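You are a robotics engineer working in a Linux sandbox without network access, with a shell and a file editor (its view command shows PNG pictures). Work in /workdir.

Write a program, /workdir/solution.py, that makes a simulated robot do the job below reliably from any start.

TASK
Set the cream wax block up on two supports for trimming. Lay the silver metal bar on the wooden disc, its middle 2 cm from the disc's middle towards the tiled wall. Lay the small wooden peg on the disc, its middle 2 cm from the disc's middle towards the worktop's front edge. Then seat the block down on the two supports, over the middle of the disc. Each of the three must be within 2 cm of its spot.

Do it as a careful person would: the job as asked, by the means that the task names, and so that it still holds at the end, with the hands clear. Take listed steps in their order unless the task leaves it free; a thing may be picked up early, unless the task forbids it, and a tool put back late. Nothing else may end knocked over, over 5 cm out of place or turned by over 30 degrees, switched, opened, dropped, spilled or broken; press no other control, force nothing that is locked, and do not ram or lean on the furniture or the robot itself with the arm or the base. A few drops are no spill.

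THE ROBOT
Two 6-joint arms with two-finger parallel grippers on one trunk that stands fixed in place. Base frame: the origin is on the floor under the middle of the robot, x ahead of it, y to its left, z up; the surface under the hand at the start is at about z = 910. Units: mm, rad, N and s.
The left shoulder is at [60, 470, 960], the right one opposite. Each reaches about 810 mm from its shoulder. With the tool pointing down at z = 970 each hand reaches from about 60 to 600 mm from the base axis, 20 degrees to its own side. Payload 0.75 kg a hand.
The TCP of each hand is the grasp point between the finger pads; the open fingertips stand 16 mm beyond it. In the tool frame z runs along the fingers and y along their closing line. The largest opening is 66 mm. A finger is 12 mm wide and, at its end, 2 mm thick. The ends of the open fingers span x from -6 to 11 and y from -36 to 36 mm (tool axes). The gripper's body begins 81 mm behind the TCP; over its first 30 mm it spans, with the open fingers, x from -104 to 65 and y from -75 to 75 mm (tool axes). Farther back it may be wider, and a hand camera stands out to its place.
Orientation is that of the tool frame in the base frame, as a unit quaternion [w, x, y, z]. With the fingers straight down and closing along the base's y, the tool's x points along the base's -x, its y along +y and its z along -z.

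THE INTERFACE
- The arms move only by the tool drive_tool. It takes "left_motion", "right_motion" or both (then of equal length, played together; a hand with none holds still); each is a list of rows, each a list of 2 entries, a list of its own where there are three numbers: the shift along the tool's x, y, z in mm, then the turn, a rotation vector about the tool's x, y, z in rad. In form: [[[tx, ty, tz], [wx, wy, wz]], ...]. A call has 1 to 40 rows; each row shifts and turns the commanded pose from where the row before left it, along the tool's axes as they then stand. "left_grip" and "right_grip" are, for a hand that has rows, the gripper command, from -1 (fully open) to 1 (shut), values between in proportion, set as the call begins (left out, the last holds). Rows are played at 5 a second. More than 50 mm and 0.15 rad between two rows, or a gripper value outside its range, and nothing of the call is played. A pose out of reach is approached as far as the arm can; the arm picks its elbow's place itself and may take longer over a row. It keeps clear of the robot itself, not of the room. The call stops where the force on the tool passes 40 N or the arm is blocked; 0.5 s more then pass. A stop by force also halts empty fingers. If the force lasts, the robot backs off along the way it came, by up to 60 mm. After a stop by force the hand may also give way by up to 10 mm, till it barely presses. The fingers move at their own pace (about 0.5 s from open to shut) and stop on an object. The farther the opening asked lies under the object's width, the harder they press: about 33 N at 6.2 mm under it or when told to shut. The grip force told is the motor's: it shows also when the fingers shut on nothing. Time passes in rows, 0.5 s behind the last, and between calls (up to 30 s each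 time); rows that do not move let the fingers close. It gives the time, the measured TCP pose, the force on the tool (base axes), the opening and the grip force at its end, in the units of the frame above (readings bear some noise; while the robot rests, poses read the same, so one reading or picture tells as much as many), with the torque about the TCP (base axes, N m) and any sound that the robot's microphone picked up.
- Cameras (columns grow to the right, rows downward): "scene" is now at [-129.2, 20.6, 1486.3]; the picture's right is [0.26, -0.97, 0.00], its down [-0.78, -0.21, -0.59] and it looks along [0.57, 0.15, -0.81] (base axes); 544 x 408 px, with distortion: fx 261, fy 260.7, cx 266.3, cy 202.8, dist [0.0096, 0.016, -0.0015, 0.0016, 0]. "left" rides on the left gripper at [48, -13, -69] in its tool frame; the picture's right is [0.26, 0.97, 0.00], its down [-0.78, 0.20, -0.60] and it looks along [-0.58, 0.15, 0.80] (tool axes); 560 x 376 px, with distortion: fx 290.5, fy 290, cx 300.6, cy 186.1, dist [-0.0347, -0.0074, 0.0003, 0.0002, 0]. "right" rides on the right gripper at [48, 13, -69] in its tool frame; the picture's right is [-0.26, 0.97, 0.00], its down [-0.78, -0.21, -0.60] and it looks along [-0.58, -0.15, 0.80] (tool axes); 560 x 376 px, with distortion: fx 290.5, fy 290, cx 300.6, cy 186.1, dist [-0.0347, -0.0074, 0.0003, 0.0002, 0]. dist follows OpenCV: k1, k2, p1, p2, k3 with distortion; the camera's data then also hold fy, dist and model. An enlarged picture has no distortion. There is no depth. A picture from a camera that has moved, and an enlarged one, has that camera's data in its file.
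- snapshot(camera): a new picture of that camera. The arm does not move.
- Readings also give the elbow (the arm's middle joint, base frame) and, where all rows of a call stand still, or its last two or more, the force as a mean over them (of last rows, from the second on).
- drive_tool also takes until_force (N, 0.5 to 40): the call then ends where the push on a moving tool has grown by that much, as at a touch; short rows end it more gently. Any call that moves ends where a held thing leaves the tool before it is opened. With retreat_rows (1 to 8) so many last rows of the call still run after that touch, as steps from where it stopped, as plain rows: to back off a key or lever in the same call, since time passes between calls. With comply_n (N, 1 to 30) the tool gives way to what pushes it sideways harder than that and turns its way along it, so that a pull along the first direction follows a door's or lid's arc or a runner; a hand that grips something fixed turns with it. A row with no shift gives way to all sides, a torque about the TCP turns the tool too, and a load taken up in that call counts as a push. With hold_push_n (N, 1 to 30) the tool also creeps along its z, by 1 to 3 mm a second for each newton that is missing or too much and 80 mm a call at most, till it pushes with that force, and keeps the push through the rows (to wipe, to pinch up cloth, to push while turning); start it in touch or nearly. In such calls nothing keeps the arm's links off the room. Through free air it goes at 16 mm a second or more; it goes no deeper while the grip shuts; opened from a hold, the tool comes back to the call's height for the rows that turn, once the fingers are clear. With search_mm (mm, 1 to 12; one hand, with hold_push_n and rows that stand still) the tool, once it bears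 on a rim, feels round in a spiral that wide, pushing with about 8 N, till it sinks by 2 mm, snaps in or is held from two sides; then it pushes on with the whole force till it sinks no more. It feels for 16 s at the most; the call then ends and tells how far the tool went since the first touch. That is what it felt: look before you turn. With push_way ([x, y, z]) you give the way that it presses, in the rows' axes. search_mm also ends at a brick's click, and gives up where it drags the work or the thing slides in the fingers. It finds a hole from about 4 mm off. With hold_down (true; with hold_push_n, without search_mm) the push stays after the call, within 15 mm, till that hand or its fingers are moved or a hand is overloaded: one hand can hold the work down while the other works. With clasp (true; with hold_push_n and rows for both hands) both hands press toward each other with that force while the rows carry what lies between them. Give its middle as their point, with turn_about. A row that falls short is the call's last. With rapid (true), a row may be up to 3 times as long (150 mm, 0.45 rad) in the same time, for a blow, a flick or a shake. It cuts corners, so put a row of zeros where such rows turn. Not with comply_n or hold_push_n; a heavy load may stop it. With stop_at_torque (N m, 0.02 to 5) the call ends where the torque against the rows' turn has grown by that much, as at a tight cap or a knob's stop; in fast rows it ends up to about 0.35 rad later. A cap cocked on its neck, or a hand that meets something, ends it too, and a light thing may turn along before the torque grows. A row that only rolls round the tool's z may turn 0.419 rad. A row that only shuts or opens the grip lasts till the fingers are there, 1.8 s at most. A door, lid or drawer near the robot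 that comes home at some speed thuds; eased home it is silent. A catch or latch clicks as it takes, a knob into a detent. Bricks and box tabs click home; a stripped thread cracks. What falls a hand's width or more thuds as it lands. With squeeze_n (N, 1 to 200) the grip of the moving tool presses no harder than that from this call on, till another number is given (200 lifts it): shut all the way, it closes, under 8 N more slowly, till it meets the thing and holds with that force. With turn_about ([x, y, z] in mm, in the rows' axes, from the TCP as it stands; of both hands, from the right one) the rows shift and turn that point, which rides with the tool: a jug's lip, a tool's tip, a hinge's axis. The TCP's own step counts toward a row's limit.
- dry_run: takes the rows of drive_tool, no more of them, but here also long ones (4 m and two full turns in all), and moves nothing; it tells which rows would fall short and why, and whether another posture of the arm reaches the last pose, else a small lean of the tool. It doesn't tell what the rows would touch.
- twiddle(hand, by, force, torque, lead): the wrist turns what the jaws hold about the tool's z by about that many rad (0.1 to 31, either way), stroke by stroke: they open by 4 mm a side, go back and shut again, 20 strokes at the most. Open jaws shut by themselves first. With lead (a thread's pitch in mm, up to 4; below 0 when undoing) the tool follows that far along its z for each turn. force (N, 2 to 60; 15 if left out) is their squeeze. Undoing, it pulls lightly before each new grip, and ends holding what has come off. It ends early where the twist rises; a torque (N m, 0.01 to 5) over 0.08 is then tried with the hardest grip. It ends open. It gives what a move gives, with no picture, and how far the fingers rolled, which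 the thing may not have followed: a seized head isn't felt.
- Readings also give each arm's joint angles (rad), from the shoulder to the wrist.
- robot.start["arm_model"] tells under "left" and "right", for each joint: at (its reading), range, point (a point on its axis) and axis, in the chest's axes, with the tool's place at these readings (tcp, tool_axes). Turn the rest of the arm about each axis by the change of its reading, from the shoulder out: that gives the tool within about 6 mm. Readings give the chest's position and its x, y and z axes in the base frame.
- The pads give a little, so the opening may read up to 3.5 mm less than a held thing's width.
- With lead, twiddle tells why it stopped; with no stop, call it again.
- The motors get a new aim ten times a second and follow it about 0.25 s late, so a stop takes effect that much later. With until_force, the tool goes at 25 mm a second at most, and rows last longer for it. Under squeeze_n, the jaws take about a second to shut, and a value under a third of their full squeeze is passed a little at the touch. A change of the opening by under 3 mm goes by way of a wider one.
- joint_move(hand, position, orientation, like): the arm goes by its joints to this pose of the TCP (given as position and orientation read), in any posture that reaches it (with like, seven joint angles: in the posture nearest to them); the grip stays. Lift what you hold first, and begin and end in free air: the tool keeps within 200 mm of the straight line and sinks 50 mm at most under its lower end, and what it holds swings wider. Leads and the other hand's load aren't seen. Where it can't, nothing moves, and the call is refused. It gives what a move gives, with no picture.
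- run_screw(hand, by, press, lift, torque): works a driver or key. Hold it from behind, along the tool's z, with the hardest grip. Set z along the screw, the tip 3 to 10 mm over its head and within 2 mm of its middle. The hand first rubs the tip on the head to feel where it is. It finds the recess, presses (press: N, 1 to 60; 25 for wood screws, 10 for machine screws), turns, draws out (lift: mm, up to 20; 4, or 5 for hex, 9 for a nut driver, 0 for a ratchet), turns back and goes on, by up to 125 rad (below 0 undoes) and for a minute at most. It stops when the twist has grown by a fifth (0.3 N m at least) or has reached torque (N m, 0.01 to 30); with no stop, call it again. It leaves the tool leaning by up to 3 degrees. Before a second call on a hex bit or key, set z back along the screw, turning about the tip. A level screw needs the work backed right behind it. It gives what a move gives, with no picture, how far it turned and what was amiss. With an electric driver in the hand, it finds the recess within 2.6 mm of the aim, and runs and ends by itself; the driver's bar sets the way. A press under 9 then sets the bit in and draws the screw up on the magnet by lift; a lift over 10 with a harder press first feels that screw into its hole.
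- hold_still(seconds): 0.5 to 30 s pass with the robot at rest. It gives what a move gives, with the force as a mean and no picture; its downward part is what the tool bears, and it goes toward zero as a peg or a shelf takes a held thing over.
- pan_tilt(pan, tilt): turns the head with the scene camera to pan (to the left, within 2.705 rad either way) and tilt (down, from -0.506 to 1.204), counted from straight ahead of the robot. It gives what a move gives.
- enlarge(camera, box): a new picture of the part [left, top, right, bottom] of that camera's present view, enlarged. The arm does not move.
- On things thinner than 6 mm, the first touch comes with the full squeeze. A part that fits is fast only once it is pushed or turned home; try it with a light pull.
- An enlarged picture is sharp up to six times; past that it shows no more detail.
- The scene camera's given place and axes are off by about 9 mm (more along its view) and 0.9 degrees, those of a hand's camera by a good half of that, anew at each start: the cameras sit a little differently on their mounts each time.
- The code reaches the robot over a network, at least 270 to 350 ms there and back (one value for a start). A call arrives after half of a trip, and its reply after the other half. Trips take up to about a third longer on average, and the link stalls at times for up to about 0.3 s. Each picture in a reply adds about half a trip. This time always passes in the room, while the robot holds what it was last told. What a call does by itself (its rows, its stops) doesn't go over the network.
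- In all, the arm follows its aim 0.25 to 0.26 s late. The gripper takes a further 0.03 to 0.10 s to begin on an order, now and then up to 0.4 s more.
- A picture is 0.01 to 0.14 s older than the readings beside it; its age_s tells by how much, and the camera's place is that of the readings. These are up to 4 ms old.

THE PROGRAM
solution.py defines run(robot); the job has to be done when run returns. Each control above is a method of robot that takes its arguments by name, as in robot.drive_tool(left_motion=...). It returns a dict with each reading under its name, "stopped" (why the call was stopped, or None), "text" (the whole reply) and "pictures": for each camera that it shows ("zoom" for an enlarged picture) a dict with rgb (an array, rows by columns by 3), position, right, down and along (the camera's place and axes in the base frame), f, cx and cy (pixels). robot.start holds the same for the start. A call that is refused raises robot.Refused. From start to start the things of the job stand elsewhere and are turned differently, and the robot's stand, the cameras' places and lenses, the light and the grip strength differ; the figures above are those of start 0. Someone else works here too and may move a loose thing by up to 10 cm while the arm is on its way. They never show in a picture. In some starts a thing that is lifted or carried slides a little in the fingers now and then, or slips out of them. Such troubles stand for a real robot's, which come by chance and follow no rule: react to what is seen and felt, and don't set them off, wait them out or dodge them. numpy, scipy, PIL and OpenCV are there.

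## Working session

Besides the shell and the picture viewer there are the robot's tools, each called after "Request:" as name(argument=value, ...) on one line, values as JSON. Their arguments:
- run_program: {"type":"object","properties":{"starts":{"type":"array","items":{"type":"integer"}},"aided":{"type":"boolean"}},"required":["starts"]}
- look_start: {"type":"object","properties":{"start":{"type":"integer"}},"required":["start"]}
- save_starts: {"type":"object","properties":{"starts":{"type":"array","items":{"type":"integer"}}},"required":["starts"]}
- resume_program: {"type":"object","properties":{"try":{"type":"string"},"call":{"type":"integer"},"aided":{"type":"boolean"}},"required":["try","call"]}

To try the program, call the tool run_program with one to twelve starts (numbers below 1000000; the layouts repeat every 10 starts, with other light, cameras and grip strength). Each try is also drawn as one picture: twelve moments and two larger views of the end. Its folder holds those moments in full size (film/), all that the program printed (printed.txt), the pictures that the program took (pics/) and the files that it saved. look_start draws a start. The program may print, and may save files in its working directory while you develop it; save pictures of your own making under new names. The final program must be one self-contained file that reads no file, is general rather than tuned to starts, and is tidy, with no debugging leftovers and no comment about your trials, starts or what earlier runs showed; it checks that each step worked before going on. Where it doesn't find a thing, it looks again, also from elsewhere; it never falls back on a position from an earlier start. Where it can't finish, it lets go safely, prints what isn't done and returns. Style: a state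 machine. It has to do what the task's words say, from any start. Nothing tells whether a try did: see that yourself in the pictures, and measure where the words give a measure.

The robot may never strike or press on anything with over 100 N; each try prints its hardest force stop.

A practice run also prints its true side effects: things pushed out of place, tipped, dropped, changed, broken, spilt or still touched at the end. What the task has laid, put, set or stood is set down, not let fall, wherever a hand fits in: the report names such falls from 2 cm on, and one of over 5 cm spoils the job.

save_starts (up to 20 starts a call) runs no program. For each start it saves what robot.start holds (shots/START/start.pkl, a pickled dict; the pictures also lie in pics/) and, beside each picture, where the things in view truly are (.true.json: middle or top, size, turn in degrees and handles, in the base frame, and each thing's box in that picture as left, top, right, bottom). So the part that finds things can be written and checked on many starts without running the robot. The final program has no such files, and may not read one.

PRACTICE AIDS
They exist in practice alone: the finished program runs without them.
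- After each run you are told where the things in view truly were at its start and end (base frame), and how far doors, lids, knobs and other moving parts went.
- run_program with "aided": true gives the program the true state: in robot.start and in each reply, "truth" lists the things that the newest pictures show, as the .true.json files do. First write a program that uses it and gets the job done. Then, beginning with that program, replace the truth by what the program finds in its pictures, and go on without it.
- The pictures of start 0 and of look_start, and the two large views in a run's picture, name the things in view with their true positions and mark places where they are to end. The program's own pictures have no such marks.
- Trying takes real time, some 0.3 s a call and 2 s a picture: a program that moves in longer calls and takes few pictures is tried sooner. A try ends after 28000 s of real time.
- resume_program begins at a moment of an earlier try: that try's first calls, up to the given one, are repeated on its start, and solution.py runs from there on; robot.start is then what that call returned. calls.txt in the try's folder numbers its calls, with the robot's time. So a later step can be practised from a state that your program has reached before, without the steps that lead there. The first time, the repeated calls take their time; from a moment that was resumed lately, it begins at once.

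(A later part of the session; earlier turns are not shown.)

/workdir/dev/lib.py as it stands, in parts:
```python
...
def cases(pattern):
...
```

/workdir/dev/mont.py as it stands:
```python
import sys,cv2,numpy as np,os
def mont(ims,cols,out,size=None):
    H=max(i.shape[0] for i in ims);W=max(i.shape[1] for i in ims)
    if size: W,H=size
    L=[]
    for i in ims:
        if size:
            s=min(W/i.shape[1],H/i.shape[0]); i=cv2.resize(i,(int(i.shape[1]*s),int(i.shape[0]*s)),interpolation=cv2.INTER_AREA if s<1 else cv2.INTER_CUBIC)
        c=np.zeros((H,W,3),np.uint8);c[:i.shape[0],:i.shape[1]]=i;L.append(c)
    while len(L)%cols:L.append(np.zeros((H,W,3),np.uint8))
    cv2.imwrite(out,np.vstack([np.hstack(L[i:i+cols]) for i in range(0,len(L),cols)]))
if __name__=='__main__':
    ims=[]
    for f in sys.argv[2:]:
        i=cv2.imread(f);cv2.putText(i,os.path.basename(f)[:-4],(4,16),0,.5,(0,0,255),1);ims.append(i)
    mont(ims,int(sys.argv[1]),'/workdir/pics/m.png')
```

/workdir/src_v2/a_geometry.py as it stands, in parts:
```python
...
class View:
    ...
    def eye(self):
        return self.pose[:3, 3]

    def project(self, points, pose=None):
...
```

```bash
cd /workdir && cat src/g_job.py | head -420
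```

```text
# ---------------------------------------------------------------- the head camera

class Head:
    """The scene camera, with the correction of its pose that the calibration finds."""

    def __init__(self, robot):
        self.robot = robot
        self.correction = np.eye(4)
        robot.pan_tilt(pan=0.05, tilt=0.8)
        self.wide = View(robot.snapshot(camera="scene")["pictures"]["scene"])

    def close_up(self, point, width):
        """An enlarged view, about that many mm wide at the point."""
        point = apply(inverse(self.correction), point)
        size = self.wide.size * np.clip(width * self.wide.scale_at(point) / self.wide.size[0], 1 / 6, 1)
        corner = np.clip(self.wide.project(point) - size / 2, 0, self.wide.size - size)
        reply = self.robot.enlarge(camera="scene", box=np.r_[corner, corner + size].astype(int).tolist())
        view = View(reply["pictures"]["zoom"])
        view.pose = self.correction @ view.pose
        return view

    def overview(self):
        return [self.close_up([x, y, WORKTOP_Z], 480) for x in (380, 640) for y in (-270, 50, 370)]

    def correct(self, move, views):
        self.correction = move @ self.correction
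        for view in views:
            view.pose = move @ view.pose


# ---------------------------------------------------------------- a thing in the hand

IN_HAND = np.array([10, 1.5, 5, 0.03, 0.3, 0.02])    # doubt about a thing between the fingers


def squared_grip(tool, thing):
    """The tool's pose in the frame of a thing that the fingers have centred and squared."""
    held = inverse(tool) @ thing
    up = unit(held[:3, 2] * [1, 0, 1])
    across = np.array([0.0, 1.0, 0.0])
    return inverse(pose_of(held[:3, 3] * [1, 0, 1], np.array([np.cross(across, up), across, up]).T))


def fit_held(name, views, tool, grip):
    """Finds a held thing in the views, even if it has slid or swung in the fingers."""
    fits = []
    for pitch, slide in itertools.product((0, 7, -7, 14, -14, 21, -21, 28, -28),
                                          ((0, 0, 0), (9, 0, 0), (-9, 0, 0), (0, 0, -7))):
        swung = tool @ pose_of(TIP, turn("y", pitch)) @ pose_of(-TIP)
        fits.append(fit_shape(SHAPES[name], views, swung @ inverse(grip) @ pose_of(slide), {}, IN_HAND))
        if rating_of(fits[-1]) > 0.85:
            break
    return max(fits, key=rating_of)


# ---------------------------------------------------------------- the job

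NEEDED = ("disc", "block", "bar", "peg")    # in the order in which they are looked for
SEEN = 0.6         # rating from which a thing counts as seen where it is expected
TOLERANCE = 15.0   # how far from its spot a thing may be measured and still be left there
LEEWAY = {"bar": 12.0, "peg": 11.0, "block": 7.0}    # from where they make a sound seat
CARRY_Z = 955.0    # of a carried thing's underside: low, yet clear of the others
HOVER = 48.0       # over the pick-up pose
TILTED = np.array([30, 30, 0.05, 0.1, 0.1, 0.5])    # doubt about a thing that may rest on an edge
UNSURE = np.array([30, 30, 5, 0.1, 0.1, 0.5])       # the same, where two views tell its height
MOST_VISITS = 16


class CannotFinish(Exception):
    pass


class Job:
    """The state machine: each state is a method that returns the next one."""

    def __init__(self, robot):
        self.robot = robot
        self.arms = [Arm(robot, "left"), Arm(robot, "right")]
        self.head = self.worktop = self.overview = self.setting = None
        self.bare = np.zeros((0, 3))    # points known to be bare worktop
        self.things = {}                # name: pose, of what lies about, as last seen
        self.laid = set()               # the things that were set down at their places
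        self.arm = self.name = self.pick = self.place = None
        self.aside = None               # where the thing goes, if not to its place
        self.grip = None                # the tool in the held thing's frame

    def run(self):
        state, visits = self.survey, Counter()
        try:
            while state is not None:
                visits[state.__name__] += 1
                if visits[state.__name__] > MOST_VISITS:
                    raise CannotFinish(f"too many tries at '{state.__name__}'")
                try:
                    state = state()
                except (Interrupted, self.robot.Refused) as reason:
                    print(f"Stopped in '{state.__name__}': {reason}")
                    state = self.recover
        except CannotFinish as reason:
            self.give_up(reason)

    # -- states: getting to know the scene

    def survey(self):
        """Takes the arms out of the view and maps the worktop."""
        for arm in self.arms:
            self.withdraw(arm)
        self.head = Head(self.robot)
        self.overview = self.head.overview()
        return self.calibrate

    def calibrate(self):
        """Levels the head camera by the hands' views, and gets its height from the disc's size."""
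        rough, sightings = SpeckleMap(self.overview), []
        for arm in self.arms:
            for pose in self.lookouts(arm):
                arm.move([pose], opening=FULL_OPENING)
                view, matches = arm.look(rough)
                if matches is not None:
                    sightings.append((arm, arm.read, (view, *matches)))
                    break
            else:
                raise CannotFinish(f"the {arm.name} hand cannot tell where it is")
            self.withdraw(arm)
        self.head.correct(levelling(self.overview[0].eye, [seen for _, _, seen in sightings]),
                          self.overview)
        disc = search("disc", self.overview, {}, doubt=ON_LEVEL + [0, 0, 20, 0, 0, 0])
        if disc is not None:
            self.head.correct(pose_of(UP * (WORKTOP_Z - disc[2, 3])), self.overview)
        self.worktop = SpeckleMap(self.overview)
        for arm, read, (view, _, _) in sightings:
            self.note_bare(self.worktop.locate(view))
            arm.error = step_between(read, view.pose @ inverse(arm.mount))
        return self.find

    def find(self):
        """Searches the worktop for every thing that is not where it was last seen."""
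        views, self.overview = self.overview or self.head.overview(), None
        for name in NEEDED + ("pitcher",):
            if not self.confirm(name, views):
                self.things.pop(name, None)
        for name in ("disc",) + STEPS + ("pitcher",):
            if name not in self.things:
                self.seek(name, views)
        return self.look_elsewhere if self.missing() else self.choose

    def look_elsewhere(self):
        """Searches for what is missing with the hand cameras, and once more with the head's."""
        for arm in self.arms:
            for pose in self.lookouts(arm):
                if self.missing():
                    arm.move([pose], opening=FULL_OPENING)
                    view = self.look(arm)
                    for name in self.missing():
                        self.seek(name, view, cell=64)
            self.withdraw(arm)
        for name in self.missing():
            self.seek(name, self.head.overview(), cell=64)
        if self.missing():
            raise CannotFinish("not found: " + ", ".join(self.missing()))
        return self.choose

    # -- states: moving one thing

    def choose(self):
        """Picks the first step that is not done, and the arm and grip for it."""
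        if not self.undone():
            print("Done: the block is seated on the bar and the peg.")
            return None
        name = self.name = self.undone()[0]
        if name == "bar":
            self.setting = choose_setting(self.arms, self.things)
        self.aside = None
        target = self.target()
        transfer = plan_transfer(self.arms, name, self.things[name], target, self.things)
        blocker = self.in_the_way(target, 12) or self.in_the_way(self.things[name], 1 if transfer.arm else 30)
        if blocker:
            self.name = blocker
            transfer, self.aside, _ = plan_relay(self.arms, blocker, target, self.bare, self.things)
        elif transfer.cost > 6:
            first_leg, spot, cost = plan_relay(self.arms, name, target, self.bare, self.things)
            if cost + 3 < transfer.cost and cost < 30:
                transfer, self.aside = first_leg, spot
        if transfer.arm is None:
            raise CannotFinish(f"no arm can move the {self.name}")
        _, self.arm, self.pick, self.place = transfer
        return self.approach

    def approach(self):
        """Brings the open hand over the thing and makes sure that it is still there."""
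        arm, tool = self.arm, self.pick.tool
        back = (15 * tool[:3, 0] - HOVER * tool[:3, 2]) * [1, 1, 0]
        hover = min((shifted(tool, UP * HOVER + share * back) for share in (1, 0.5, 0)),
                    key=lambda pose: crowding(hand_points(arm, pose, FULL_OPENING), self.things))
        arm.move(route(arm, arm.pose, shifted(hover, UP * 40), self.things) + [hover],
                 opening=FULL_OPENING)
        view = self.head.close_up(self.things[self.name][:3, 3], 300)
        hand_view = self.look(arm)
        if not self.follow([view] + hand_view, UNSURE if hand_view else ON_LEVEL):
            return self.start_over(f"the {self.name} is not where it was")
        return self.grasp

    def grasp(self):
        """Lines the fingers up just over the thing, goes down round it and shuts them."""
        arm, (_, width, height) = self.arm, SHAPES[self.name].size
        arm.close_in(shifted(self.pick.tool, UP * (height + 7)), opening=self.pick.opening)
        hand_view = self.look(arm)
        if hand_view and not self.follow(hand_view, ON_LEVEL):
            return self.start_over(f"the {self.name} is not under the hand")
        tool = self.pick.tool
        arm.line_up(shifted(tool, UP * (height + 7)), min(2.5, (self.pick.opening - width) / 6))
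        arm.close_in(tool, speed=40)
        for slack in (1.0, 1.5, 2.0, 3.0):
            if arm.pose[2, 3] > tool[2, 3] + slack:
                arm.sink(min(arm.pose[2, 3] - tool[2, 3], 5))
        if arm.pose[2, 3] > tool[2, 3] + 5:
            return self.start_over(f"the fingers did not get down beside the {self.name}")
        self.grip = squared_grip(arm.pose, self.things.pop(self.name))
        self.laid.discard(self.name)
        arm.grip(0)
        return self.lift if self.holding() else self.start_over(f"the fingers missed the {self.name}")

    def lift(self):
        """Takes the thing up to the carrying height."""
        raised = self.aloft(self.arm.pose)
        if raised[2, 3] > self.arm.pose[2, 3] + 15:
            self.arm.swing_up(14)
        self.arm.move([raised], speed=80)
        return self.carry if self.holding() else self.start_over(f"the {self.name} stayed behind")

    def carry(self):
        """Takes the thing to over its place."""
        self.convey(self.place.tool)
        return self.aim if self.holding() else self.start_over(f"the {self.name} slipped out")

    def aim(self):
        """Checks the place and how the thing sits in the fingers, and plans the last move by both."""
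        arm, name = self.arm, self.name
        hand_view, _ = arm.look(self.worktop)
        view = self.head.close_up(self.place.tool[:3, 3], 320)
        held = fit_held(name, [view, hand_view], arm.pose, self.grip)
        if rating_of(held) > SEEN:
            self.grip = squared_grip(arm.pose, held.pose)
        for base in self.bases():
            fit = fit_shape(SHAPES[base], [view], self.things[base], {**self.others(base), name: held.pose})
            shift = np.linalg.norm(fit.pose[:3, 3] - self.things[base][:3, 3])
            if fit.shown > 0.3 and (fit.support < 0.4 or fit.support > 0.8 and shift > 4):
                print(f"The {base} has moved.")
                return self.rethink
        self.place = plan_place(arm, name, self.target(), self.grip, self.things)
        if self.place.tool is None:
            return self.rethink
        lack = step_between(arm.pose, self.place.tool)
        return self.carry if np.hypot(*lack[:2]) > 20 or np.linalg.norm(lack[3:]) > 0.2 else self.set_down

    def rethink(self):
        """Backs off with the thing, looks again, and finds a way to its place, else to a free spot."""
        self.convey(self.pick.tool)
        views = self.head.overview()
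        found = all([self.confirm(base, views) or self.seek(base, views) for base in self.bases()])
        spots = free_spots(self.name, self.pick.tool[:3, 3], self.bare, self.things)
        if found and self.aside is None and self.undone()[0] == self.name:
            spots = itertools.chain([None], spots)
            if self.name == "bar":
                self.setting = choose_setting(self.arms, self.things)
        for self.aside in spots:
            self.place = plan_place(self.arm, self.name, self.target(), self.grip, self.things)
            if self.place.cost < 10:
                return self.carry
        raise CannotFinish(f"no way to set the {self.name} down")

    def set_down(self):
        """Lowers the thing till it bears, lets go and withdraws."""
        self.lower(self.place.tool)
        self.things[self.name] = resting_pose(self.name, self.arm.pose @ inverse(self.grip), self.things)
        if self.aside is None:
            self.laid.add(self.name)
        self.clear_off()
        return self.check

    def check(self):
        """Looks at what was set down, and at what lies near it."""
        view = self.head.close_up(self.things[self.name][:3, 3], 300)
        near = [name for name in NEEDED if view.shows(view.project(self.things[name][:3, 3]), 90)]
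        return self.choose if all([self.confirm(name, [view]) for name in near]) else self.find

    def recover(self):
        """Goes on after a move that ended early."""
        if self.worktop is None:
            return self.survey
        if self.grip is not None and self.holding():
            return self.lift
        return self.start_over("the move was cut short")

    def start_over(self, reason):
        print(f"Looking again: {reason}.")
        self.clear_off()
        return self.find

    def give_up(self, reason):
        """Puts back what is in the hand, and withdraws."""
        try:
            if self.grip is not None and self.holding():
                self.convey(self.pick.tool)
                self.lower(self.pick.tool)
            self.clear_off()
        except (Interrupted, self.robot.Refused) as stop:
            print(f"Could not withdraw: {stop}")
        print(f"Not done ({reason}): " + ", ".join(f"the {name} is not in place" for name in self.undone()))

    # -- what is where

    def missing(self):
        return [name for name in NEEDED if name not in self.things]

    def others(self, name):
        return {other: pose for other, pose in self.things.items() if other != name}

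    def bases(self):
        """The things by which the held one is placed."""
        return ("disc",) + STEPS[:STEPS.index(self.name)] if self.aside is None else ()

    def confirm(self, name, views, doubt=None):
        """Whether the views show the thing about where it was; if so, its pose is refined."""
        if name not in self.things:
            return False
        pose = self.things[name]
        if doubt is None:
            doubt = TILTED if tilt_of(pose) > 1 else ON_LEVEL
        fit = fit_shape(SHAPES[name], views, pose, self.others(name), doubt)
        if rating_of(fit) > SEEN:
            self.things[name] = fit.pose
        return rating_of(fit) > SEEN or self.bears_block(name)

    def bears_block(self, name):
        """Whether this is a support under a block that lies level on its seat."""
        return name in ("bar", "peg") and not self.undone()

    def seek(self, name, views, cell=128):
        """Searches the work area for a thing, and notes it if it is there."""
        pose = search(name, views, self.others(name), cell)
        if pose is not None:
            self.things[name] = pose
        return pose is not None

    def look(self, arm):
        """A list with the hand camera's view, or an empty one if the view's pose is not sure."""
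        view, matches = arm.look(self.worktop)
        self.note_bare(matches)
        return [] if matches is None else [view]

    def note_bare(self, matches):
        if matches is not None:
            self.bare = np.vstack([self.bare, matches[1]])

    def is_done(self, name):
        """Whether a step holds, given that the earlier ones do."""
        if name not in self.laid or name not in self.things or "disc" not in self.things:
            return False
        pose = self.things[name]
        off_spot = pose[:3, 3] - spot_of(name, self.things["disc"])
        off = inverse(target_of(name, self.things, self.setting)) @ pose
        return (np.hypot(*off_spot[:2]) < TOLERANCE and np.linalg.norm(off[:3, 3]) < LEEWAY[name]
                and abs(half_turn(yaw_of(off))) < 20 and tilt_of(off) < 8)

    def undone(self):
        """The steps from the first one on that does not hold."""
        return list(itertools.dropwhile(self.is_done, STEPS))

    def target(self):
        return target_of(self.name, self.things, self.setting) if self.aside is None else self.aside

    def in_the_way(self, pose, room):
        """A thing of a later step that leaves this one less than that room at the pose, or None."""
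        points = apply(pose, footprint(self.name))
        for other in reversed(STEPS[STEPS.index(self.name) + 1:]):
            place = self.things[other]
            if clearance(points, other, place) < room and place[2, 3] > pose[2, 3] - 20:
                return other
        return None

    # -- pieces of moves

    @staticmethod
    def lookouts(arm):
        """Poses, well above everything, from which a hand camera overlooks the worktop."""
        return [nudged(pose_of([x, y * arm.side, 1085], attitude(heading * arm.side)), arm.error)
                for x, y, heading in ((310, 170, -45), (300, 30, -20), (400, 200, -80))]

    def follow(self, views, doubt):
        """Refines the thing's pose and the pick-up with it; False if either fails."""
        if not self.confirm(self.name, views, doubt):
            return False
        pick = plan_pick(self.arm, self.name, self.things[self.name], self.pick.grip,
                         self.pick.opening, self.things)
        if pick.tool is None or np.linalg.norm(step_between(self.pick.tool, pick.tool)[3:]) > 0.8:
            return False
        self.pick = pick
        return True

    def holding(self):
        return abs(self.arm.opening + 1 - SHAPES[self.name].size[1]) < 4.5

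    def aloft(self, tool):
        """The tool's pose, at the height for carrying the held thing."""
        underside = apply(tool @ inverse(self.grip), footprint(self.name))
        return shifted(tool, UP * (CARRY_Z - underside[:, 2].min()))

    def convey(self, tool):
        start = self.aloft(self.arm.pose)
        self.arm.move([start] + route(self.arm, start, self.aloft(tool), self.things), speed=130)

    def lower(self, tool):
        """Goes down to the pose, and on in short steps till the hand no longer follows."""
        arm, stalls = self.arm, 0
        arm.close_in(shifted(tool, UP * 13), speed=50)
        arm.line_up(shifted(tool, UP * 13), 2.0)
        arm.close_in(shifted(tool, UP), speed=25)
        for _ in range(10):
            before = arm.pose[2, 3]
```

```bash
cd /workdir && tail -n +420 src/g_job.py; cat src/d_fingers.py src/e_arm.py
```

```text
            before = arm.pose[2, 3]
            arm.sink(3)
            stalls = stalls + 1 if before - arm.pose[2, 3] < 1.3 else 0
            if stalls >= (1 if arm.pose[2, 3] < tool[2, 3] + 3 else 4):
                break

    def clear_off(self):
        """Lets go, and takes the hands out of the way."""
        if self.grip is not None:
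            self.grip = None
            self.arm.grip(max(self.arm.opening, SHAPES[self.name].size[1]) + RELEASE_GAP)
        for arm in self.arms:
            self.withdraw(arm)

    def withdraw(self, arm):
        if arm.pose[2, 3] < CARRY_Z + 15:
            arm.swing_up(36)
        if np.linalg.norm(arm.pose[:3, 3] - arm.rest_pose[:3, 3]) > 30:
            raised = shifted(arm.pose, UP * max(1050 - arm.pose[2, 3], 15))
            arm.move([raised] + route(arm, raised, arm.rest_pose, self.things), speed=230)


def run(robot):
    Job(robot).run()
# ---------------------------------------------------------------- the hand camera's mount

TIP = np.array([4.5, 0.0, 16.0])    # the middle between the fingertips, in the tool frame
TIP_HALF_WIDTH = 5.0


def finger_outline(opening):
    """Points on the edges of both fingertips (tool frame), and the way out of the finger at each."""
    points, normals = [], []
    for side in (-1, 1):
        near, far = (TIP + [x, side * opening / 2, 0] for x in (TIP_HALF_WIDTH, -TIP_HALF_WIDTH))
        for start, run, out in ((near, (3.6, side * 8.8, -18), (1, 0, 0.2)),
                                (near, far - near, (0, 0, 1)),
                                (far, (-6.3, side * 1.2, -18), (-1, 0, 0.3))):
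            points += [start + share * np.array(run) for share in np.linspace(0.1, 0.9, 12)]
            normals += [out] * 12
    return np.array(points), np.array(normals, float)


def camera_mount(view, given, opening):
    """The hand camera's true pose in the tool frame, from where it sees the fingertips, or None."""
    points, normals = finger_outline(opening)
    light = view.colour[..., 0]
    doubt = np.array([6, 6, 6, 0.007, 0.007, 0.007])

    def ways_out(mount):
        pixels = view.project(points, mount)
        along = unit(np.gradient(pixels.reshape(6, 12, 2), axis=1).reshape(-1, 2))
        across = along[:, ::-1] * [1, -1]
        outward = view.project(points + normals, mount) - pixels
        return pixels, across * np.sign(np.sum(across * outward, axis=1))[:, None]

    def brightening(places, ways, gap):
        return sample(light, places + gap * ways[:, None]) - sample(light, places - gap * ways[:, None])

    def solved(found, ways, weight, start):
        def misfit(step):
            gaps = np.sum((view.project(points, nudged(given, step)) - found) * ways, axis=1)
            return np.r_[gaps * weight, step / doubt]
        return least_squares(misfit, start, x_scale=doubt, loss="soft_l1")

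    found, ways = ways_out(given)
    shifts = np.array(list(itertools.product(range(-64, 65, 2), repeat=2)))
    for finger in (slice(0, 36), slice(36, 72)):
        rise = brightening(found[finger, None] + shifts, ways[finger], 3.0)
        found[finger] += shifts[np.clip(rise, 0, 0.8).sum(0).argmax()]
    fit = solved(found, ways, 1.0, np.zeros(6))
    for reach in (5, 3):
        pixels, ways = ways_out(nudged(given, fit.x))
        offsets = np.linspace(-reach, reach, 25)
        rise = brightening(pixels[:, None] + ways[:, None] * offsets[:, None], ways, 1.0)
        clear = rise.max(1) > 0.15
        fit = solved(pixels + ways * offsets[rise.argmax(1), None], ways, clear, fit.x)
    return nudged(given, fit.x) if np.mean(clear & (np.abs(fit.fun[:-6]) < 1.5)) > 0.7 else None


# ---------------------------------------------------------------- the arms

FULL_OPENING = 66.0
FINGERS_DOWN = np.diag([-1.0, 1.0, -1.0])

# How far (rad) friction makes each joint trail its command, when its angle grows and when it falls.
# The shoulder's lag on the way up grows with the arm's stretch (per mm).
LAG_FORTH = np.array([0.002, 0.006, 0.010, 0.002, 0.003, 0.004])
LAG_BACK = np.array([0.002, 0.004, 0.010, 0.002, 0.008, 0.004])
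LAG_BY_STRETCH = np.array([0, 5e-5, 0, 0, 0, 0])


class Interrupted(Exception):
    """A move ended early."""


def attitude(heading, lean=0.0, roll=0.0):
    """The tool pointing down, its camera facing the heading, its fingers leaning that way."""
    return turn("z", heading) @ turn("x", roll) @ turn("y", -lean) @ FINGERS_DOWN


def forearm_axes(joints):
    return rotation_of([0, 0, joints[0]]) @ rotation_of([0, joints[1] + joints[2], 0])


class Arm:
    """One arm.  Its poses are true ones, as the cameras have them, unless called 'read' or 'aim'."""

    def __init__(self, robot, name):
        self.robot, self.name = robot, name
        model = robot.start["arm_model"][name]
        _, shoulder, _, elbow, _, wrist, _ = np.array(model["point"])
        self.shoulder = shoulder + robot.start["chest position"]
        self.upper_arm, self.forearm, self.hand = (
            np.linalg.norm(link) for link in (elbow - shoulder, wrist - elbow, model["tcp"] - wrist))
        self.ranges = np.array(model["range"])
        self.side = np.sign(self.shoulder[1])
        self.error = np.zeros(6)    # from the read pose to the true one
        self.take_readings(robot.start)
        self.stand_at_reading()
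        self.given_mount = None
        self.mount = None

    def take_readings(self, reply):
        w, x, y, z = reply[self.name + "_orientation"]
        self.read = pose_of(reply[self.name + "_position"], Rotation.from_quat([x, y, z, w]).as_matrix())
        self.opening = reply[self.name + "_width"]

    def stand_at_reading(self):
        self.aim = self.read        # the pose that the arm is to follow
        self.lead = np.zeros(6)     # how far each joint is commanded ahead of that
        self.command = self.read

    @property
    def pose(self):
        return nudged(self.read, self.error)

    @property
    def rest_pose(self):
        return nudged(pose_of(self.shoulder + [200, -10 * self.side, 140], attitude(0)), self.error)

    # -- kinematics, of poses as they are read

    def wrist_from_shoulder(self, read):
        return read[:3, 3] - self.hand * read[:3, 2] - self.shoulder

    def spare_reach(self, read):
        return self.upper_arm + self.forearm - np.linalg.norm(self.wrist_from_shoulder(read))

    def pulled_in(self, read, spare):
        """The pose, drawn level towards the shoulder till the arm has that much reach to spare."""
        wrist = self.wrist_from_shoulder(read)
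        limit = np.sqrt((self.upper_arm + self.forearm - spare) ** 2 - wrist[2] ** 2)
        return shifted(read, wrist * [1, 1, 0] * min(limit / np.hypot(*wrist[:2]) - 1, 0))

    def joints_at(self, read):
        """The arm's bearing, the upper arm's angle from the vertical, the elbow's and the wrist's."""
        wrist = self.wrist_from_shoulder(read)
        span, links = np.linalg.norm(wrist), np.array([self.upper_arm, self.forearm])
        bends = np.arccos(np.clip((span ** 2 + links ** 2 - links[::-1] ** 2) / (2 * span * links), -1, 1))
        joints = [np.arctan2(wrist[1], wrist[0]), np.arccos(wrist[2] / span) - bends[0], bends.sum()]
        m = forearm_axes(joints).T @ read[:3, :3]
        return np.r_[joints, np.arctan2(m[1, 2], m[0, 2]), np.arccos(np.clip(m[2, 2], -1, 1)),
                     np.arctan2(m[2, 1], -m[2, 0])]

    def pose_at(self, joints):
        upper_arm = Rotation.from_euler("ZY", joints[:2]).apply(UP * self.upper_arm)
        forearm = forearm_axes(joints)
        tool = forearm @ Rotation.from_euler("ZYZ", joints[3:]).as_matrix()
        return pose_of(self.shoulder + upper_arm + self.forearm * forearm[:, 2] + self.hand * tool[:, 2], tool)

    def between(self, start, end, shares):
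        """Poses on a straight line.  The hand turns the way round that its wrist allows."""
        ends = []
        for pose in (start, end):
            heading, roll, pitch = Rotation.from_matrix(pose[:3, :3] @ FINGERS_DOWN).as_euler("ZXY", True)
            wrist = self.wrist_from_shoulder(pose)
            outward = np.degrees(np.arctan2(wrist[1], wrist[0]))
            ends.append(np.r_[pose[:3, 3], outward + (heading - outward + 180) % 360 - 180, -pitch, roll])
        mixes = [ends[0] + share * (ends[1] - ends[0]) for share in shares]
        return [pose_of(mix[:3], attitude(*mix[3:])) for mix in mixes]

    # -- moving

    def commands_for(self, aims):
        """Poses to command, one a row, that lead each joint by its lag along these aims."""
        track = np.array([self.joints_at(aim) for aim in [self.aim] + aims])
        commands = [self.command]
        for aim, joints, ahead in zip([self.aim] + aims, track, np.diff(track, axis=0, append=track[-1:])):
            back = LAG_BACK + LAG_BY_STRETCH * np.linalg.norm(aim[:3, 3] - self.shoulder)
            self.lead = np.clip(self.lead + 30 * ahead, -back, LAG_FORTH)
            command = self.pose_at(joints + self.lead)
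            step = step_between(commands[-1], command)
            rows = 1 + int(max(np.linalg.norm(step[:3]) / 48, np.linalg.norm(step[3:]) / 0.14))
            commands += self.between(commands[-1], command, np.linspace(0, 1, rows + 1)[1:])
        return commands[1:]

    def play(self, aims, opening=None):
        """Drives along these aims, about one a row."""
        commands = self.commands_for(aims)
        for first in range(0, len(commands), 40):
            chunk = commands[first:first + 40]
            steps = [inverse(a) @ b for a, b in zip([self.command] + chunk, chunk)]
            order = {self.name + "_motion": [[step[:3, 3].tolist(), vector_of(step[:3, :3]).tolist()]
                                             for step in steps]}
            if opening is not None:
                order[self.name + "_grip"] = float(np.clip(1 - 2 * opening / FULL_OPENING, -1, 1))
            reply = self.robot.drive_tool(**order)
            self.take_readings(reply)
            if reply["stopped"]:
                self.stand_at_reading()
                raise Interrupted(reply["stopped"])
            self.command = chunk[-1]
        self.aim = aims[-1]

    def glide(self, start, end, speed):
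        """Aims that ease from one to the other at this top speed (mm/s)."""
        probe = step_between(*self.between(start, end, (0.45, 0.55))) * 10
        rows = 1.5 * max(np.linalg.norm(probe[:3]) * 5 / speed, np.linalg.norm(probe[3:]) / 0.13)
        time = np.linspace(0, 1, int(rows) + 2)[1:]
        return [self.pulled_in(aim, 2.5) for aim in self.between(start, end, time ** 2 * (3 - 2 * time))]

    def move(self, poses, speed=200.0, opening=None):
        """Passes through the poses, to within some millimetres."""
        aims = [self.aim]
        for pose in poses:
            aims += self.glide(aims[-1], nudged(pose, -self.error), speed)
        self.play(aims[1:], opening)

    def close_in(self, pose, speed=60.0, opening=None):
        """Moves the aim by what the hand still lacks to this pose."""
        self.play(self.glide(self.aim, nudged(self.aim, step_between(self.pose, pose)), speed), opening)

    def line_up(self, pose, tolerance):
        """Corrects the hand till it is at the pose, within the tolerance across the fingers."""
        for _ in range(4):
            lack = pose[:3, 3] - self.pose[:3, 3]
            if abs(lack @ pose[:3, 1]) > tolerance or np.hypot(*lack[:2]) > 3 or abs(lack[2]) > 6:
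                self.close_in(pose)

    def sink(self, depth):
        self.play(self.glide(self.aim, shifted(self.aim, -UP * depth), 30.0))

    def swing_up(self, height):
        """Lifts the hand by the shoulder alone, so that it leaves without a swerve."""
        joints = self.joints_at(self.aim)
        swing = np.eye(6)[1] * height / np.linalg.norm(self.aim[:3, 3] - self.shoulder)
        self.play([self.pose_at(joints - swing * share) for share in (0.15, 0.4, 0.7, 1)])

    def grip(self, opening):
        self.play([self.aim], opening)

    # -- seeing

    def look(self, worktop):
        """Takes a picture and corrects the hand's pose by it.  Gives the view and its matches."""
        if self.given_mount is None:
            self.take_readings(self.robot.hold_still(seconds=0.5))
        view = View(self.robot.snapshot(camera=self.name)["pictures"][self.name])
        if self.given_mount is None:
            self.given_mount = inverse(self.read) @ view.pose
        self.read = view.pose @ inverse(self.given_mount)
        if self.mount is None:
            self.mount = camera_mount(view, self.given_mount, self.opening)
        if self.mount is None:
            return view, None
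        view.pose = self.pose @ self.mount
        matches = worktop.locate(view)
        self.error = step_between(self.read, view.pose @ inverse(self.mount))
        return view, matches
```

```bash
cd /workdir && cat src/f_plan.py; cat dev/lib.py dev/t9.py dev/exp_peg.py dev/build.sh; ls dev runs
```

```text
# ---------------------------------------------------------------- planning

# Where the fingertips take each thing, best first: the place along it, the height over its
# underside and the opening beforehand.  The bar goes by a raised end, as its middle is too thin.
Hold = namedtuple("Hold", "place height opening cost")
HOLDS = {
    "bar": [Hold(-42, 4.5, 46, 0), Hold(42, 4.5, 46, 0.7), Hold(-45, 6, 32, 5), Hold(45, 6, 32, 6)],
    "peg": [Hold(0, 3.8, 34, 0), Hold(-15, 3.8, 34, 0.7), Hold(0, 5, 20, 5), Hold(-23, 5, 20, 6)],
    "block": [Hold(0, 5, FULL_OPENING, 0), Hold(-10, 5, FULL_OPENING, 0.7), Hold(0, 11, FULL_OPENING, 5)],
}
EASY_ROLL = {"bar": 7.0, "peg": 7.0, "block": 3.5}    # degrees that do no harm at the pick-up
LEANS = (0, 8, 16, 22, 28, 34, 40, -10)
ROLLS = (0, 3, -3, 6, -6, 9, -9, 12, -12, 16, -16, 20, -20, 25, -25)
RELEASE_GAP = 10.0    # how much wider than the thing the fingers open to let go

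Choice = namedtuple("Choice", "cost tool grip opening")
Transfer = namedtuple("Transfer", "cost arm pick place")
NO_CHOICE = Choice(np.inf, None, None, None)
NO_TRANSFER = Transfer(np.inf, None, None, None)

HAND_BODY = np.vstack([box_points((-35, 35), (-75, 75), (-112, -75)),     # the fingers' rail
                       box_points((-104, -50), (-27, 27), (-135, -85)),   # the bracket behind
                       box_points((45, 65), (-28, 28), (-100, -55)),      # the camera
                       box_points((-35, 35), (-45, 45), (-225, -130), 30)])
FOREARM = box_points((-45, 45), (-45, 45), (-180, 0), 45)
FINGER = np.array([(x, y, z) for z, low, high, thickness in (
    (16, -1, 10, 2), (8, -3, 12, 6), (0, -6, 13, 9), (-10, -10, 16, 14), (-22, -16, 20, 20),
    (-40, -25, 27, 24), (-60, -25, 27, 24)) for x in (low, (low + high) / 2, high) for y in (0, thickness)])


def hand_points(arm, tool, opening):
    """Points on the hand and the forearm's front half."""
    finger = FINGER + [0, opening / 2, 0]
    forearm = pose_of(arm.shoulder + arm.wrist_from_shoulder(tool), forearm_axes(arm.joints_at(tool)))
    return np.vstack([apply(tool, np.vstack([HAND_BODY, finger, finger * [1, -1, 1]])),
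                      apply(forearm, FOREARM)])


def clearance(points, name, pose):
    """The least distance of the points from a thing; zero if one is in it or under it."""
    local, gaps = apply(inverse(pose), points), []
    for part in SHAPES[name].parts:
        if part.is_box:
            sideways = np.linalg.norm((local - np.clip(local, part.low, part.high))[:, :2], axis=1)
        else:
            sideways = np.maximum(np.linalg.norm(local[:, :2], axis=1) - SHAPES[name].size[0] / 2, 0)
        gaps.append(np.hypot(sideways, np.maximum(local[:, 2] - part.high[2], 0)).min())
    return min(gaps)


def crowding(points, things):
    """The cost of coming this near to the things."""
    cost = 0.0
    for name, pose in things.items():
        least, ample = (12, 35) if name == "pitcher" else (0.5, 7)
        gap = clearance(points, name, pose)
        cost += np.inf if gap < least else 4 * ramp(gap, ample, least) ** 2
    return cost


def posture_cost(arm, tool, opening, things):
    """The cost of holding the tool there: infinite where the arm cannot, or would hit something."""
    read = nudged(tool, -arm.error)
    spare = arm.spare_reach(read)
    if spare < 9 or np.hypot(*arm.wrist_from_shoulder(read)[:2]) < 160:
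        return np.inf
    angles = np.abs(arm.joints_at(read)[3:])
    if np.any(angles > arm.ranges[4:, 1] - [0.4, 0.1, 0.4]):
        return np.inf
    return (5 * ramp(spare, 50, 9) ** 2 + (angles[2] / 1.8) ** 4
            + crowding(hand_points(arm, tool, opening), things))


def grips_on(name):
    """The ways to hold a thing: each one's cost, the tool in the thing's frame, and the opening."""
    for hold, lean in itertools.product(HOLDS[name], LEANS):
        rotation, slant = attitude(0, lean), np.radians(lean)
        tip = [hold.place + 3 * np.tan(slant), 0, hold.height + TIP_HALF_WIDTH * abs(np.sin(slant))]
        yield hold.cost + (lean / 25) ** 2, pose_of(tip - rotation @ TIP, rotation), hold.opening


def best_tool_pose(arm, thing, grip, opening, easy_roll, low_width, things):
    """The cheapest way to have the hand at a thing's pose: from either end, rolled as need be.

    A rolled hand is raised so that what spans 'low_width' does not dip into the ground.
    """
    best = NO_CHOICE
    for roll, heading in itertools.product(ROLLS, (0, 180)):
        cost = (roll / easy_roll) ** 2
        if cost >= min(best.cost, 12):
            break
        lift = UP * low_width / 2 * abs(np.sin(np.radians(roll)))
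        tool = thing @ pose_of(lift, turn("z", heading) @ turn("x", roll)) @ grip
        cost += posture_cost(arm, tool, opening, things)
        if cost < best.cost:
            best = Choice(cost, tool, grip, opening)
    return best


def obstacles(things, name, pose):
    """The things to keep clear of while handling one: not itself, nor the disc that bears it."""
    harmless = (name, "disc") if pose[2, 3] > DISC_TOP - 4 else (name,)
    return {other: place for other, place in things.items() if other not in harmless}


def plan_pick(arm, name, pose, grip, opening, things):
    return best_tool_pose(arm, pose, grip, opening, EASY_ROLL[name], opening,
                          obstacles(things, name, pose))


def plan_place(arm, name, target, grip, things):
    width = SHAPES[name].size[1]
    return best_tool_pose(arm, target, grip, min(width + RELEASE_GAP, FULL_OPENING), 8.0, width,
                          obstacles(things, name, target))


def plan_transfer(arms, name, start, target, things):
    """The cheapest arm and grip that take a thing from the start to the target in one go."""
    best = NO_TRANSFER
    for (cost, grip, opening), arm in itertools.product(grips_on(name), arms):
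        if cost >= best.cost:
            continue
        put = plan_place(arm, name, target, grip, things)
        if cost + put.cost >= best.cost:
            continue
        pick = plan_pick(arm, name, start, grip, opening, things)
        if cost + put.cost + pick.cost < best.cost:
            best = Transfer(cost + put.cost + pick.cost, arm, pick, put)
    return best


def free_spots(name, near, bare, things):
    """Poses for a thing on bare worktop, clear of the others; the nearest to a point come first."""
    bare, needed = cKDTree(bare), footprint(name, margin=12, spacing=12)
    middles = level_grid(*WORK_AREA, 45.0, WORKTOP_Z).reshape(-1, 3)
    for middle in sorted(middles, key=lambda middle: np.linalg.norm(middle - near)):
        for yaw in (90, 45, 135, 0):
            pose = pose_of(middle, turn("z", yaw))
            points = apply(pose, needed)
            if bare.query(points)[0].max() < 15 and all(
                    clearance(points, other, things[other]) > 25 for other in things if other != name):
                yield pose


def plan_relay(arms, name, target, bare, things):
    """The first leg of the cheapest way by a free spot: its transfer, the spot, both legs' cost."""
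    start, best = things[name], (NO_TRANSFER, None, np.inf)
    between_arms = np.array([WORK_AREA[0][0] + 130, (start[1, 3] + target[1, 3]) / 4, WORKTOP_Z])
    for spot in itertools.islice(free_spots(name, between_arms, bare, things), 40):
        first = plan_transfer(arms, name, start, spot, things)
        if first.cost < best[2]:
            fixed = {other: things[other] for other in things if other not in STEPS}
            cost = first.cost + min(plan_transfer(arms, name, spot, target, fixed).cost, 30)
            best = min(best, (first, spot, cost), key=lambda option: option[2])
        if best[2] < 3:
            break
    return best


def route(arm, start, end, things):
    """Waypoints from the start to the end, swerving round the pitcher where it is in the way."""
    if "pitcher" not in things:
        return [end]
    pitcher = things["pitcher"]
    thirds = arm.between(start, end, (0.3, 0.7))
    options = [[end]] + [
        [shifted(pose, away * unit((pose[:3, 3] - pitcher[:3, 3]) * [1, 1, 0]) + up * UP)
         for pose in thirds] + [end]
        for away, up in ((30, 0), (60, 0), (100, 0), (40, 50), (0, 120))]

    def gap(poses):
        return min(clearance(hand_points(arm, pose, FULL_OPENING), "pitcher", pitcher) for pose in poses)

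    enough = min(45, gap([start, end]) - 2)
    gaps = [gap([pose for a, b in zip([start] + option, option)
                 for pose in arm.between(a, b, np.linspace(0, 1, 12))]) for option in options]
    return options[int(np.argmax(np.minimum(gaps, enough)))]


# ---------------------------------------------------------------- where the things belong

STEPS = ("bar", "peg", "block")
SPOTS = {"bar": 20.0, "peg": -20.0, "block": 0.0}    # from the disc's middle towards the wall

# The supports' direction, and a small shift of the whole where the arms are short of room.
Setting = namedtuple("Setting", "yaw shift")


def spot_of(name, disc):
    return disc[:3, 3] * [1, 1, 0] + SPOTS[name] * TO_WALL + DISC_TOP * UP


def target_of(name, things, setting):
    """The pose to give a thing, with those of the earlier steps lying as they do.

    The block lies lengthwise on both raised ends of the bar.  Where the supports run
    askew, each of the three gives way a little so that they stay in line.
    """
    spot = spot_of(name, things["disc"]) + setting.shift
    if name == "bar":
        rotation = turn("z", setting.yaw)
        return pose_of(spot - rotation[:, 0] * (SPOTS[name] * TO_WALL @ rotation[:, 0]) / 2, rotation)
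    bar = levelled(things["bar"], DISC_TOP)
    if name == "peg":
        return bar @ pose_of(apply(inverse(bar), spot) * [0.65, 1, 0])
    over_gap = bar @ pose_of([0, 0.55 * apply(inverse(bar), things["peg"][:3, 3])[1], 0])
    return resting_pose(name, over_gap, {support: things[support] for support in ("disc", "bar", "peg")})


def choose_setting(arms, things):
    """Supports along the wall and right on their spots, or as near to that as the arms can work."""
    fixed = {name: pose for name, pose in things.items() if name not in STEPS}

    def cost(setting):
        total = ((setting.yaw - 90) / 10) ** 2 + (np.linalg.norm(setting.shift) / 4) ** 2
        built = dict(fixed)
        for name in STEPS:
            built[name] = target_of(name, built, setting)
            best = 30.0
            for (own, grip, _), arm in itertools.product(grips_on(name), arms):
                if own < best:
                    best = min(best, own + plan_place(arm, name, built[name], grip, fixed).cost)
            total += best
        return total

    plain = min((Setting(yaw, np.zeros(3)) for yaw in range(60, 121, 5)), key=cost)
    return min([plain] + [Setting(plain.yaw, 7 * turn("z", angle)[:, 0]) for angle in range(0, 360, 45)],
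               key=cost)


import glob,pickle,sys,time
import numpy as np
np.set_printoptions(precision=1,suppress=True,linewidth=170)
sys.path.insert(0,'/workdir/dev')
from mont import mont
from base import q2R
for f in sorted(glob.glob('/workdir/src/*.py')): exec(compile(open(f).read(),f,'exec'))
def pic(r): return list(r['pictures'].values())[0]
def draw(rgb,view,items,k=2,crop=None):
    im=cv2.resize(rgb[:,:,::-1],None,fx=k,fy=k,interpolation=cv2.INTER_CUBIC)
    for sh,pose in items:
        P=view.project(apply(pose,outline(sh,pose,view.eye,2.5)[0]))
        for u in P: cv2.circle(im,(int((u[0]+.5)*k),int((u[1]+.5)*k)),1,(0,0,255),-1)
    if crop:
        c=((P.max(0)+P.min(0))/2*k).astype(int);x=max(c[0]-crop[0]//2,0);y=max(c[1]-crop[1]//2,0);im=im[y:y+crop[1],x:x+crop[0]]
    return im
def cases(pattern):
    for d in sorted(glob.glob('/workdir/runs/'+pattern+'/fits.pkl')):
        d=d[:-9];log=pickle.load(open(d+'/log.pkl','rb'))
        for i,n,who,vs,(start,a,k),f in pickle.load(open(d+'/fits.pkl','rb')):
            def views(vs=vs):
                out=[]
                for c,p in vs:
                    v=View(pic(log[c][2]));v.pose=p;v.rgb=pic(log[c][2])['rgb'];out.append(v)
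                return out
            yield d.split('/')[-1],i,n,who,views,start,a,f
from lib import *
ims=[]
for d,i,n,who,views,start,a,f in cases('*'):
    if who=='confirm' and n=='peg' and start[2,3]>920 and a[0].get('block',np.eye(4))[2,3]<920:
        V=views();r=[]
        for dy in(-8,-4,0,4,8):
            g=fit_shape(SHAPES[n],V,f[0]@pose_of([0,dy,0]),a[0],reach=4.0);o=inverse(f[0])@g.pose
            r.append('%5.1f,%4.1f:%.2f'%(o[1,3],o[0,3],g.support))
        print(d[2:],i,' '.join(r)); ims.append(draw(V[0].rgb,V[0],[(SHAPES[n],f[0])],2,(320,120)))
mont(ims,4,'/workdir/pics/m.png')

_poses=[(-25,0,55),(-25,10,20),(-25,-5,0),(-25,0,135)]
_t=target_of
def target_of(name,things,setting):
    if name=='peg' and _k[0]>=0:
        x,y,a=_poses[min(_k[0],3)]
        return pose_of(things['disc'][:3,3]+[x,y,14],turn('z',a))
    return _t(name,things,setting)
_k=[-1]
_confirm=Job.confirm
def confirm(s,name,views,doubt=None):
    if name=='peg' and name in s.things and s.things[name][2,3]>920: return True
    return _confirm(s,name,views,doubt)
Job.confirm=confirm
_check=Job.check
def check(s):
    r=_check(s);_k[0]+=1;s.laid.discard('peg')
    return None if _k[0]>=4 else r
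Job.check=check
cd /workdir; cat src/*.py > solution.py; [ "$1" = final ] || cat dev/appendix.py >> solution.py; python3 -c "import solution"
dev:
appendix.py
base.py
build.sh
cal.pkl
ed.py
exp_peg.py
kin0.py
layouts.py
lib.py
mont.py
replay.py
t1.py
t10.py
t2.py
t3.py
t4.py
t5.py
t6.py
t7.py
t8.py
t9.py

runs:
002_start7
003_start0
004_start1
004_start13
004_start17
004_start4
004_start5
004_start9
005_start1
006_start0
007_start21
007_start22
007_start23
007_start24
008_start21
008_start25
008_start26
008_start27
008_start28
008_start29
009_start27
009_start28
009_start30
009_start34
010_start35
010_start39
```

```bash
cd /workdir && cat dev/replay.py dev/appendix.py; for r in 010_start35 010_start39; do python3 dev/replay.py runs/$r -s | tail -3; done; ls runs/010_start35
```

```text
"""replay.py RUNDIR [-v] : replays a logged run with its own program and traces it."""
import sys,pickle,numpy as np,os
sys.path.insert(0,'/workdir/dev')
np.set_printoptions(precision=1,suppress=True,linewidth=200)
d=sys.argv[1];V='-v' in sys.argv
src=open(d+'/solution.py').read().split('_plain_run = run')[0]
exec(compile(src,'sol','exec'))
log=pickle.load(open(d+'/log.pkl','rb'))
class End(BaseException):pass
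class Fake:
    start=log[0][2];i=0
    class Refused(Exception):pass
    def __getattr__(s,n):
        def f(**k):
            Fake.i+=1
            if Fake.i>=len(log) or log[Fake.i][0]!=n: print('DIVERGED',n);raise End
            r=log[Fake.i][2]
            if isinstance(r,str): raise s.Refused(r)
            return r
        return f
def ang(T):
    h,r,p=Rotation.from_matrix(T[:3,:3]@FINGERS_DOWN).as_euler('ZXY',True);return '(h%.0f l%.0f r%.0f)'%(h,-p,r)
def f3(v): return '['+' '.join('%.1f'%x for x in v)+']'
_vi=View.__init__
def vi(s,p): _vi(s,p);s.rgb=p['rgb'];s.call=Fake.i
View.__init__=vi
_play=Arm.play
def play(s,aims,opening=None):
    try:_play(s,aims,opening)
    finally:
        r=log[min(Fake.i,len(log)-1)][2]
        if V and isinstance(r,dict):print('   %3d %s n%d'%(Fake.i,s.name[0],len(aims)),f3(s.pose[:3,3]),ang(s.pose),'lag',f3(s.read[:3,3]-s.aim[:3,3]),'w',s.opening,'F',r.get(s.name+'_contact_force'))
Arm.play=play
_look=Arm.look
def look(s,w):
    v,m=_look(s,w);print('   %3d look'%Fake.i,s.name[0],None if m is None else len(m[0]),f3(s.error[:3]),f3(np.degrees(s.error[3:])));return v,m
Arm.look=look
FITS=[];ARGS=[]
_fit=fit_shape
def fit_shape(shape,views,start,*a,**k):
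    f=_fit(shape,views,start,*a,**k);n=[n for n,s in SHAPES.items() if s is shape];n=n[0] if n else '?'
    who=sys._getframe(1).f_code.co_name
    FITS.append((Fake.i,n,shape,views,f,who));ARGS.append((start,a,k))
    if who in('confirm','aim','follow','fit_held') and (V or rating_of(f)<.8 or who!='confirm'):print('   %3d %s'%(Fake.i,who),n,f3(f.pose[:3,3]),'yaw %.0f tilt %.0f'%(yaw_of(f.pose),tilt_of(f.pose)),'d',f3((inverse(start)@f.pose)[:3,3]),'sup %.2f shown %.2f like %.2f'%f[1:4])
    return f
def wrap(n):
    o=getattr(Job,n)
    def g(s):
        t=[r['time_s'] for _,_,r in log[:Fake.i+1] if isinstance(r,dict) and 'time_s' in r][-1]
        x=''
        if n=='approach':x='%s %s pick %s %s place %s %s aside=%s'%(s.name,s.arm.name,f3(s.pick.tool[:3,3]),ang(s.pick.tool),f3(s.place.tool[:3,3]),ang(s.place.tool),s.aside is not None)
        if n=='set_down':x='%s %s'%(f3(s.place.tool[:3,3]),ang(s.place.tool))
        if n=='choose':x=' '.join('%s%s%.0f'%(k,f3(p[:3,3]),yaw_of(p)) for k,p in s.things.items())
        if V or x:print(Fake.i,'t%.0f'%t,n,x)
        return o(s)
    g.__name__=n;setattr(Job,n,g)
for n in 'survey calibrate find look_elsewhere choose approach grasp lift carry aim rethink set_down check recover'.split():
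    if hasattr(Job,n):wrap(n)
job=Job(Fake())
try: job.run()
except End: pass
for a in sys.argv[2:]:
    if a.startswith('-d'):
        from mont import mont
        calls=[int(x) for x in a[2:].split(',') if x];ims={}
        for i,n,sh,views,f,who in FITS:
            if (i in calls or not calls) and who in('confirm','aim','follow','fit_held') and len(views)<3:
                for v in views:
                    im=ims.setdefault(v.call,cv2.putText(v.rgb[:,:,::-1].copy(),str(v.call),(5,20),0,.6,(0,0,255),2))
                    for u in v.project(apply(f.pose,outline(sh,f.pose,v.eye,3)[0])):
                        if v.shows(u): im[int(u[1]+.5),int(u[0]+.5)]=(255,0,0)
        mont(list(ims.values()),3,'/workdir/pics/m.png')
if '-s' in sys.argv:
    out=[]
    for (i,n,sh,views,f,who),a in zip(FITS,ARGS):
        if who in('confirm','aim','follow','fit_held') and len(views)<3: out.append((i,n,who,[(v.call,v.pose) for v in views],a,tuple(f)))
    pickle.dump(out,open(d+'/fits.pkl','wb'))


_plain_run = run
def run(robot):
    import pickle
    log=[('start',{},robot.start)]
    class Proxy:
        start=robot.start; Refused=robot.Refused
        def __getattr__(s,n):
            def f(**k):
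                try: r=getattr(robot,n)(**k)
                except robot.Refused as e:
                    log.append((n,k,str(e))); raise
                log.append((n,k,r)); return r
            return f
    try: _plain_run(Proxy())
    finally: pickle.dump(log,open('log.pkl','wb'))
   132 aim disc [447.1 19.4 910.0] yaw 0 tilt 0 d [-0.0 -0.1 0.0] sup 1.00 shown 0.58 like 0.99
   132 aim bar [467.7 20.1 924.0] yaw 89 tilt 0 d [0.2 -1.7 -0.0] sup 0.87 shown 0.41 like 0.80
132 t244 set_down [423.4 18.2 944.4] (h-45 l17 r0)
   118 aim disc [477.0 55.7 910.0] yaw -0 tilt 0 d [-0.1 -0.0 0.0] sup 1.00 shown 0.59 like 1.00
   118 aim bar [498.4 56.7 924.0] yaw 96 tilt 0 d [0.3 -0.6 -0.0] sup 0.89 shown 0.38 like 0.84
118 t233 set_down [445.7 62.1 945.7] (h-45 l27 r0)
calls.txt
film
film.png
fits.pkl
log.pkl
pics
printed.txt
solution.py
```

```bash
cd /workdir && cat > dev/t11.py <<'E'
from lib import *
# collect head views with the peg on the disc (no block on top)
out=[]
import collections
by=collections.OrderedDict()
for d,i,n,who,views,start,a,f in cases('*'):
    if who in('confirm','aim') and n=='disc' and 'peg' in a[0] and a[0]['peg'][2,3]>920 and a[0]['peg'][2,3]<930:
        V=views()
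        if a[0].get('block',np.eye(4))[2,3]>920 and who=='confirm': continue
        out.append((d,i,who,V[0].rgb,V[0],f[0],a[0]))
print(len(out))
log=[]
ims=[]
for d,i,who,rgb,v,disc,oth in out:
    c=v.project(disc[:3,3]+[0,0,14]).astype(int)
    im=rgb[max(c[1]-100,0):c[1]+110,max(c[0]-130,0):c[0]+130,::-1].copy()
    cv2.putText(im,'%s %d %s'%(d[4:],i,who),(2,12),0,.4,(0,0,255),1);ims.append(im)
mont(ims,7,'/workdir/pics/m.png')
pickle.dump([(d,i,who,rgb,v.__dict__,disc,oth) for d,i,who,rgb,v,disc,oth in out],open('/workdir/dev/pegs.pkl','wb'))
E
cd dev && python3 t11.py
```

```text
36
```

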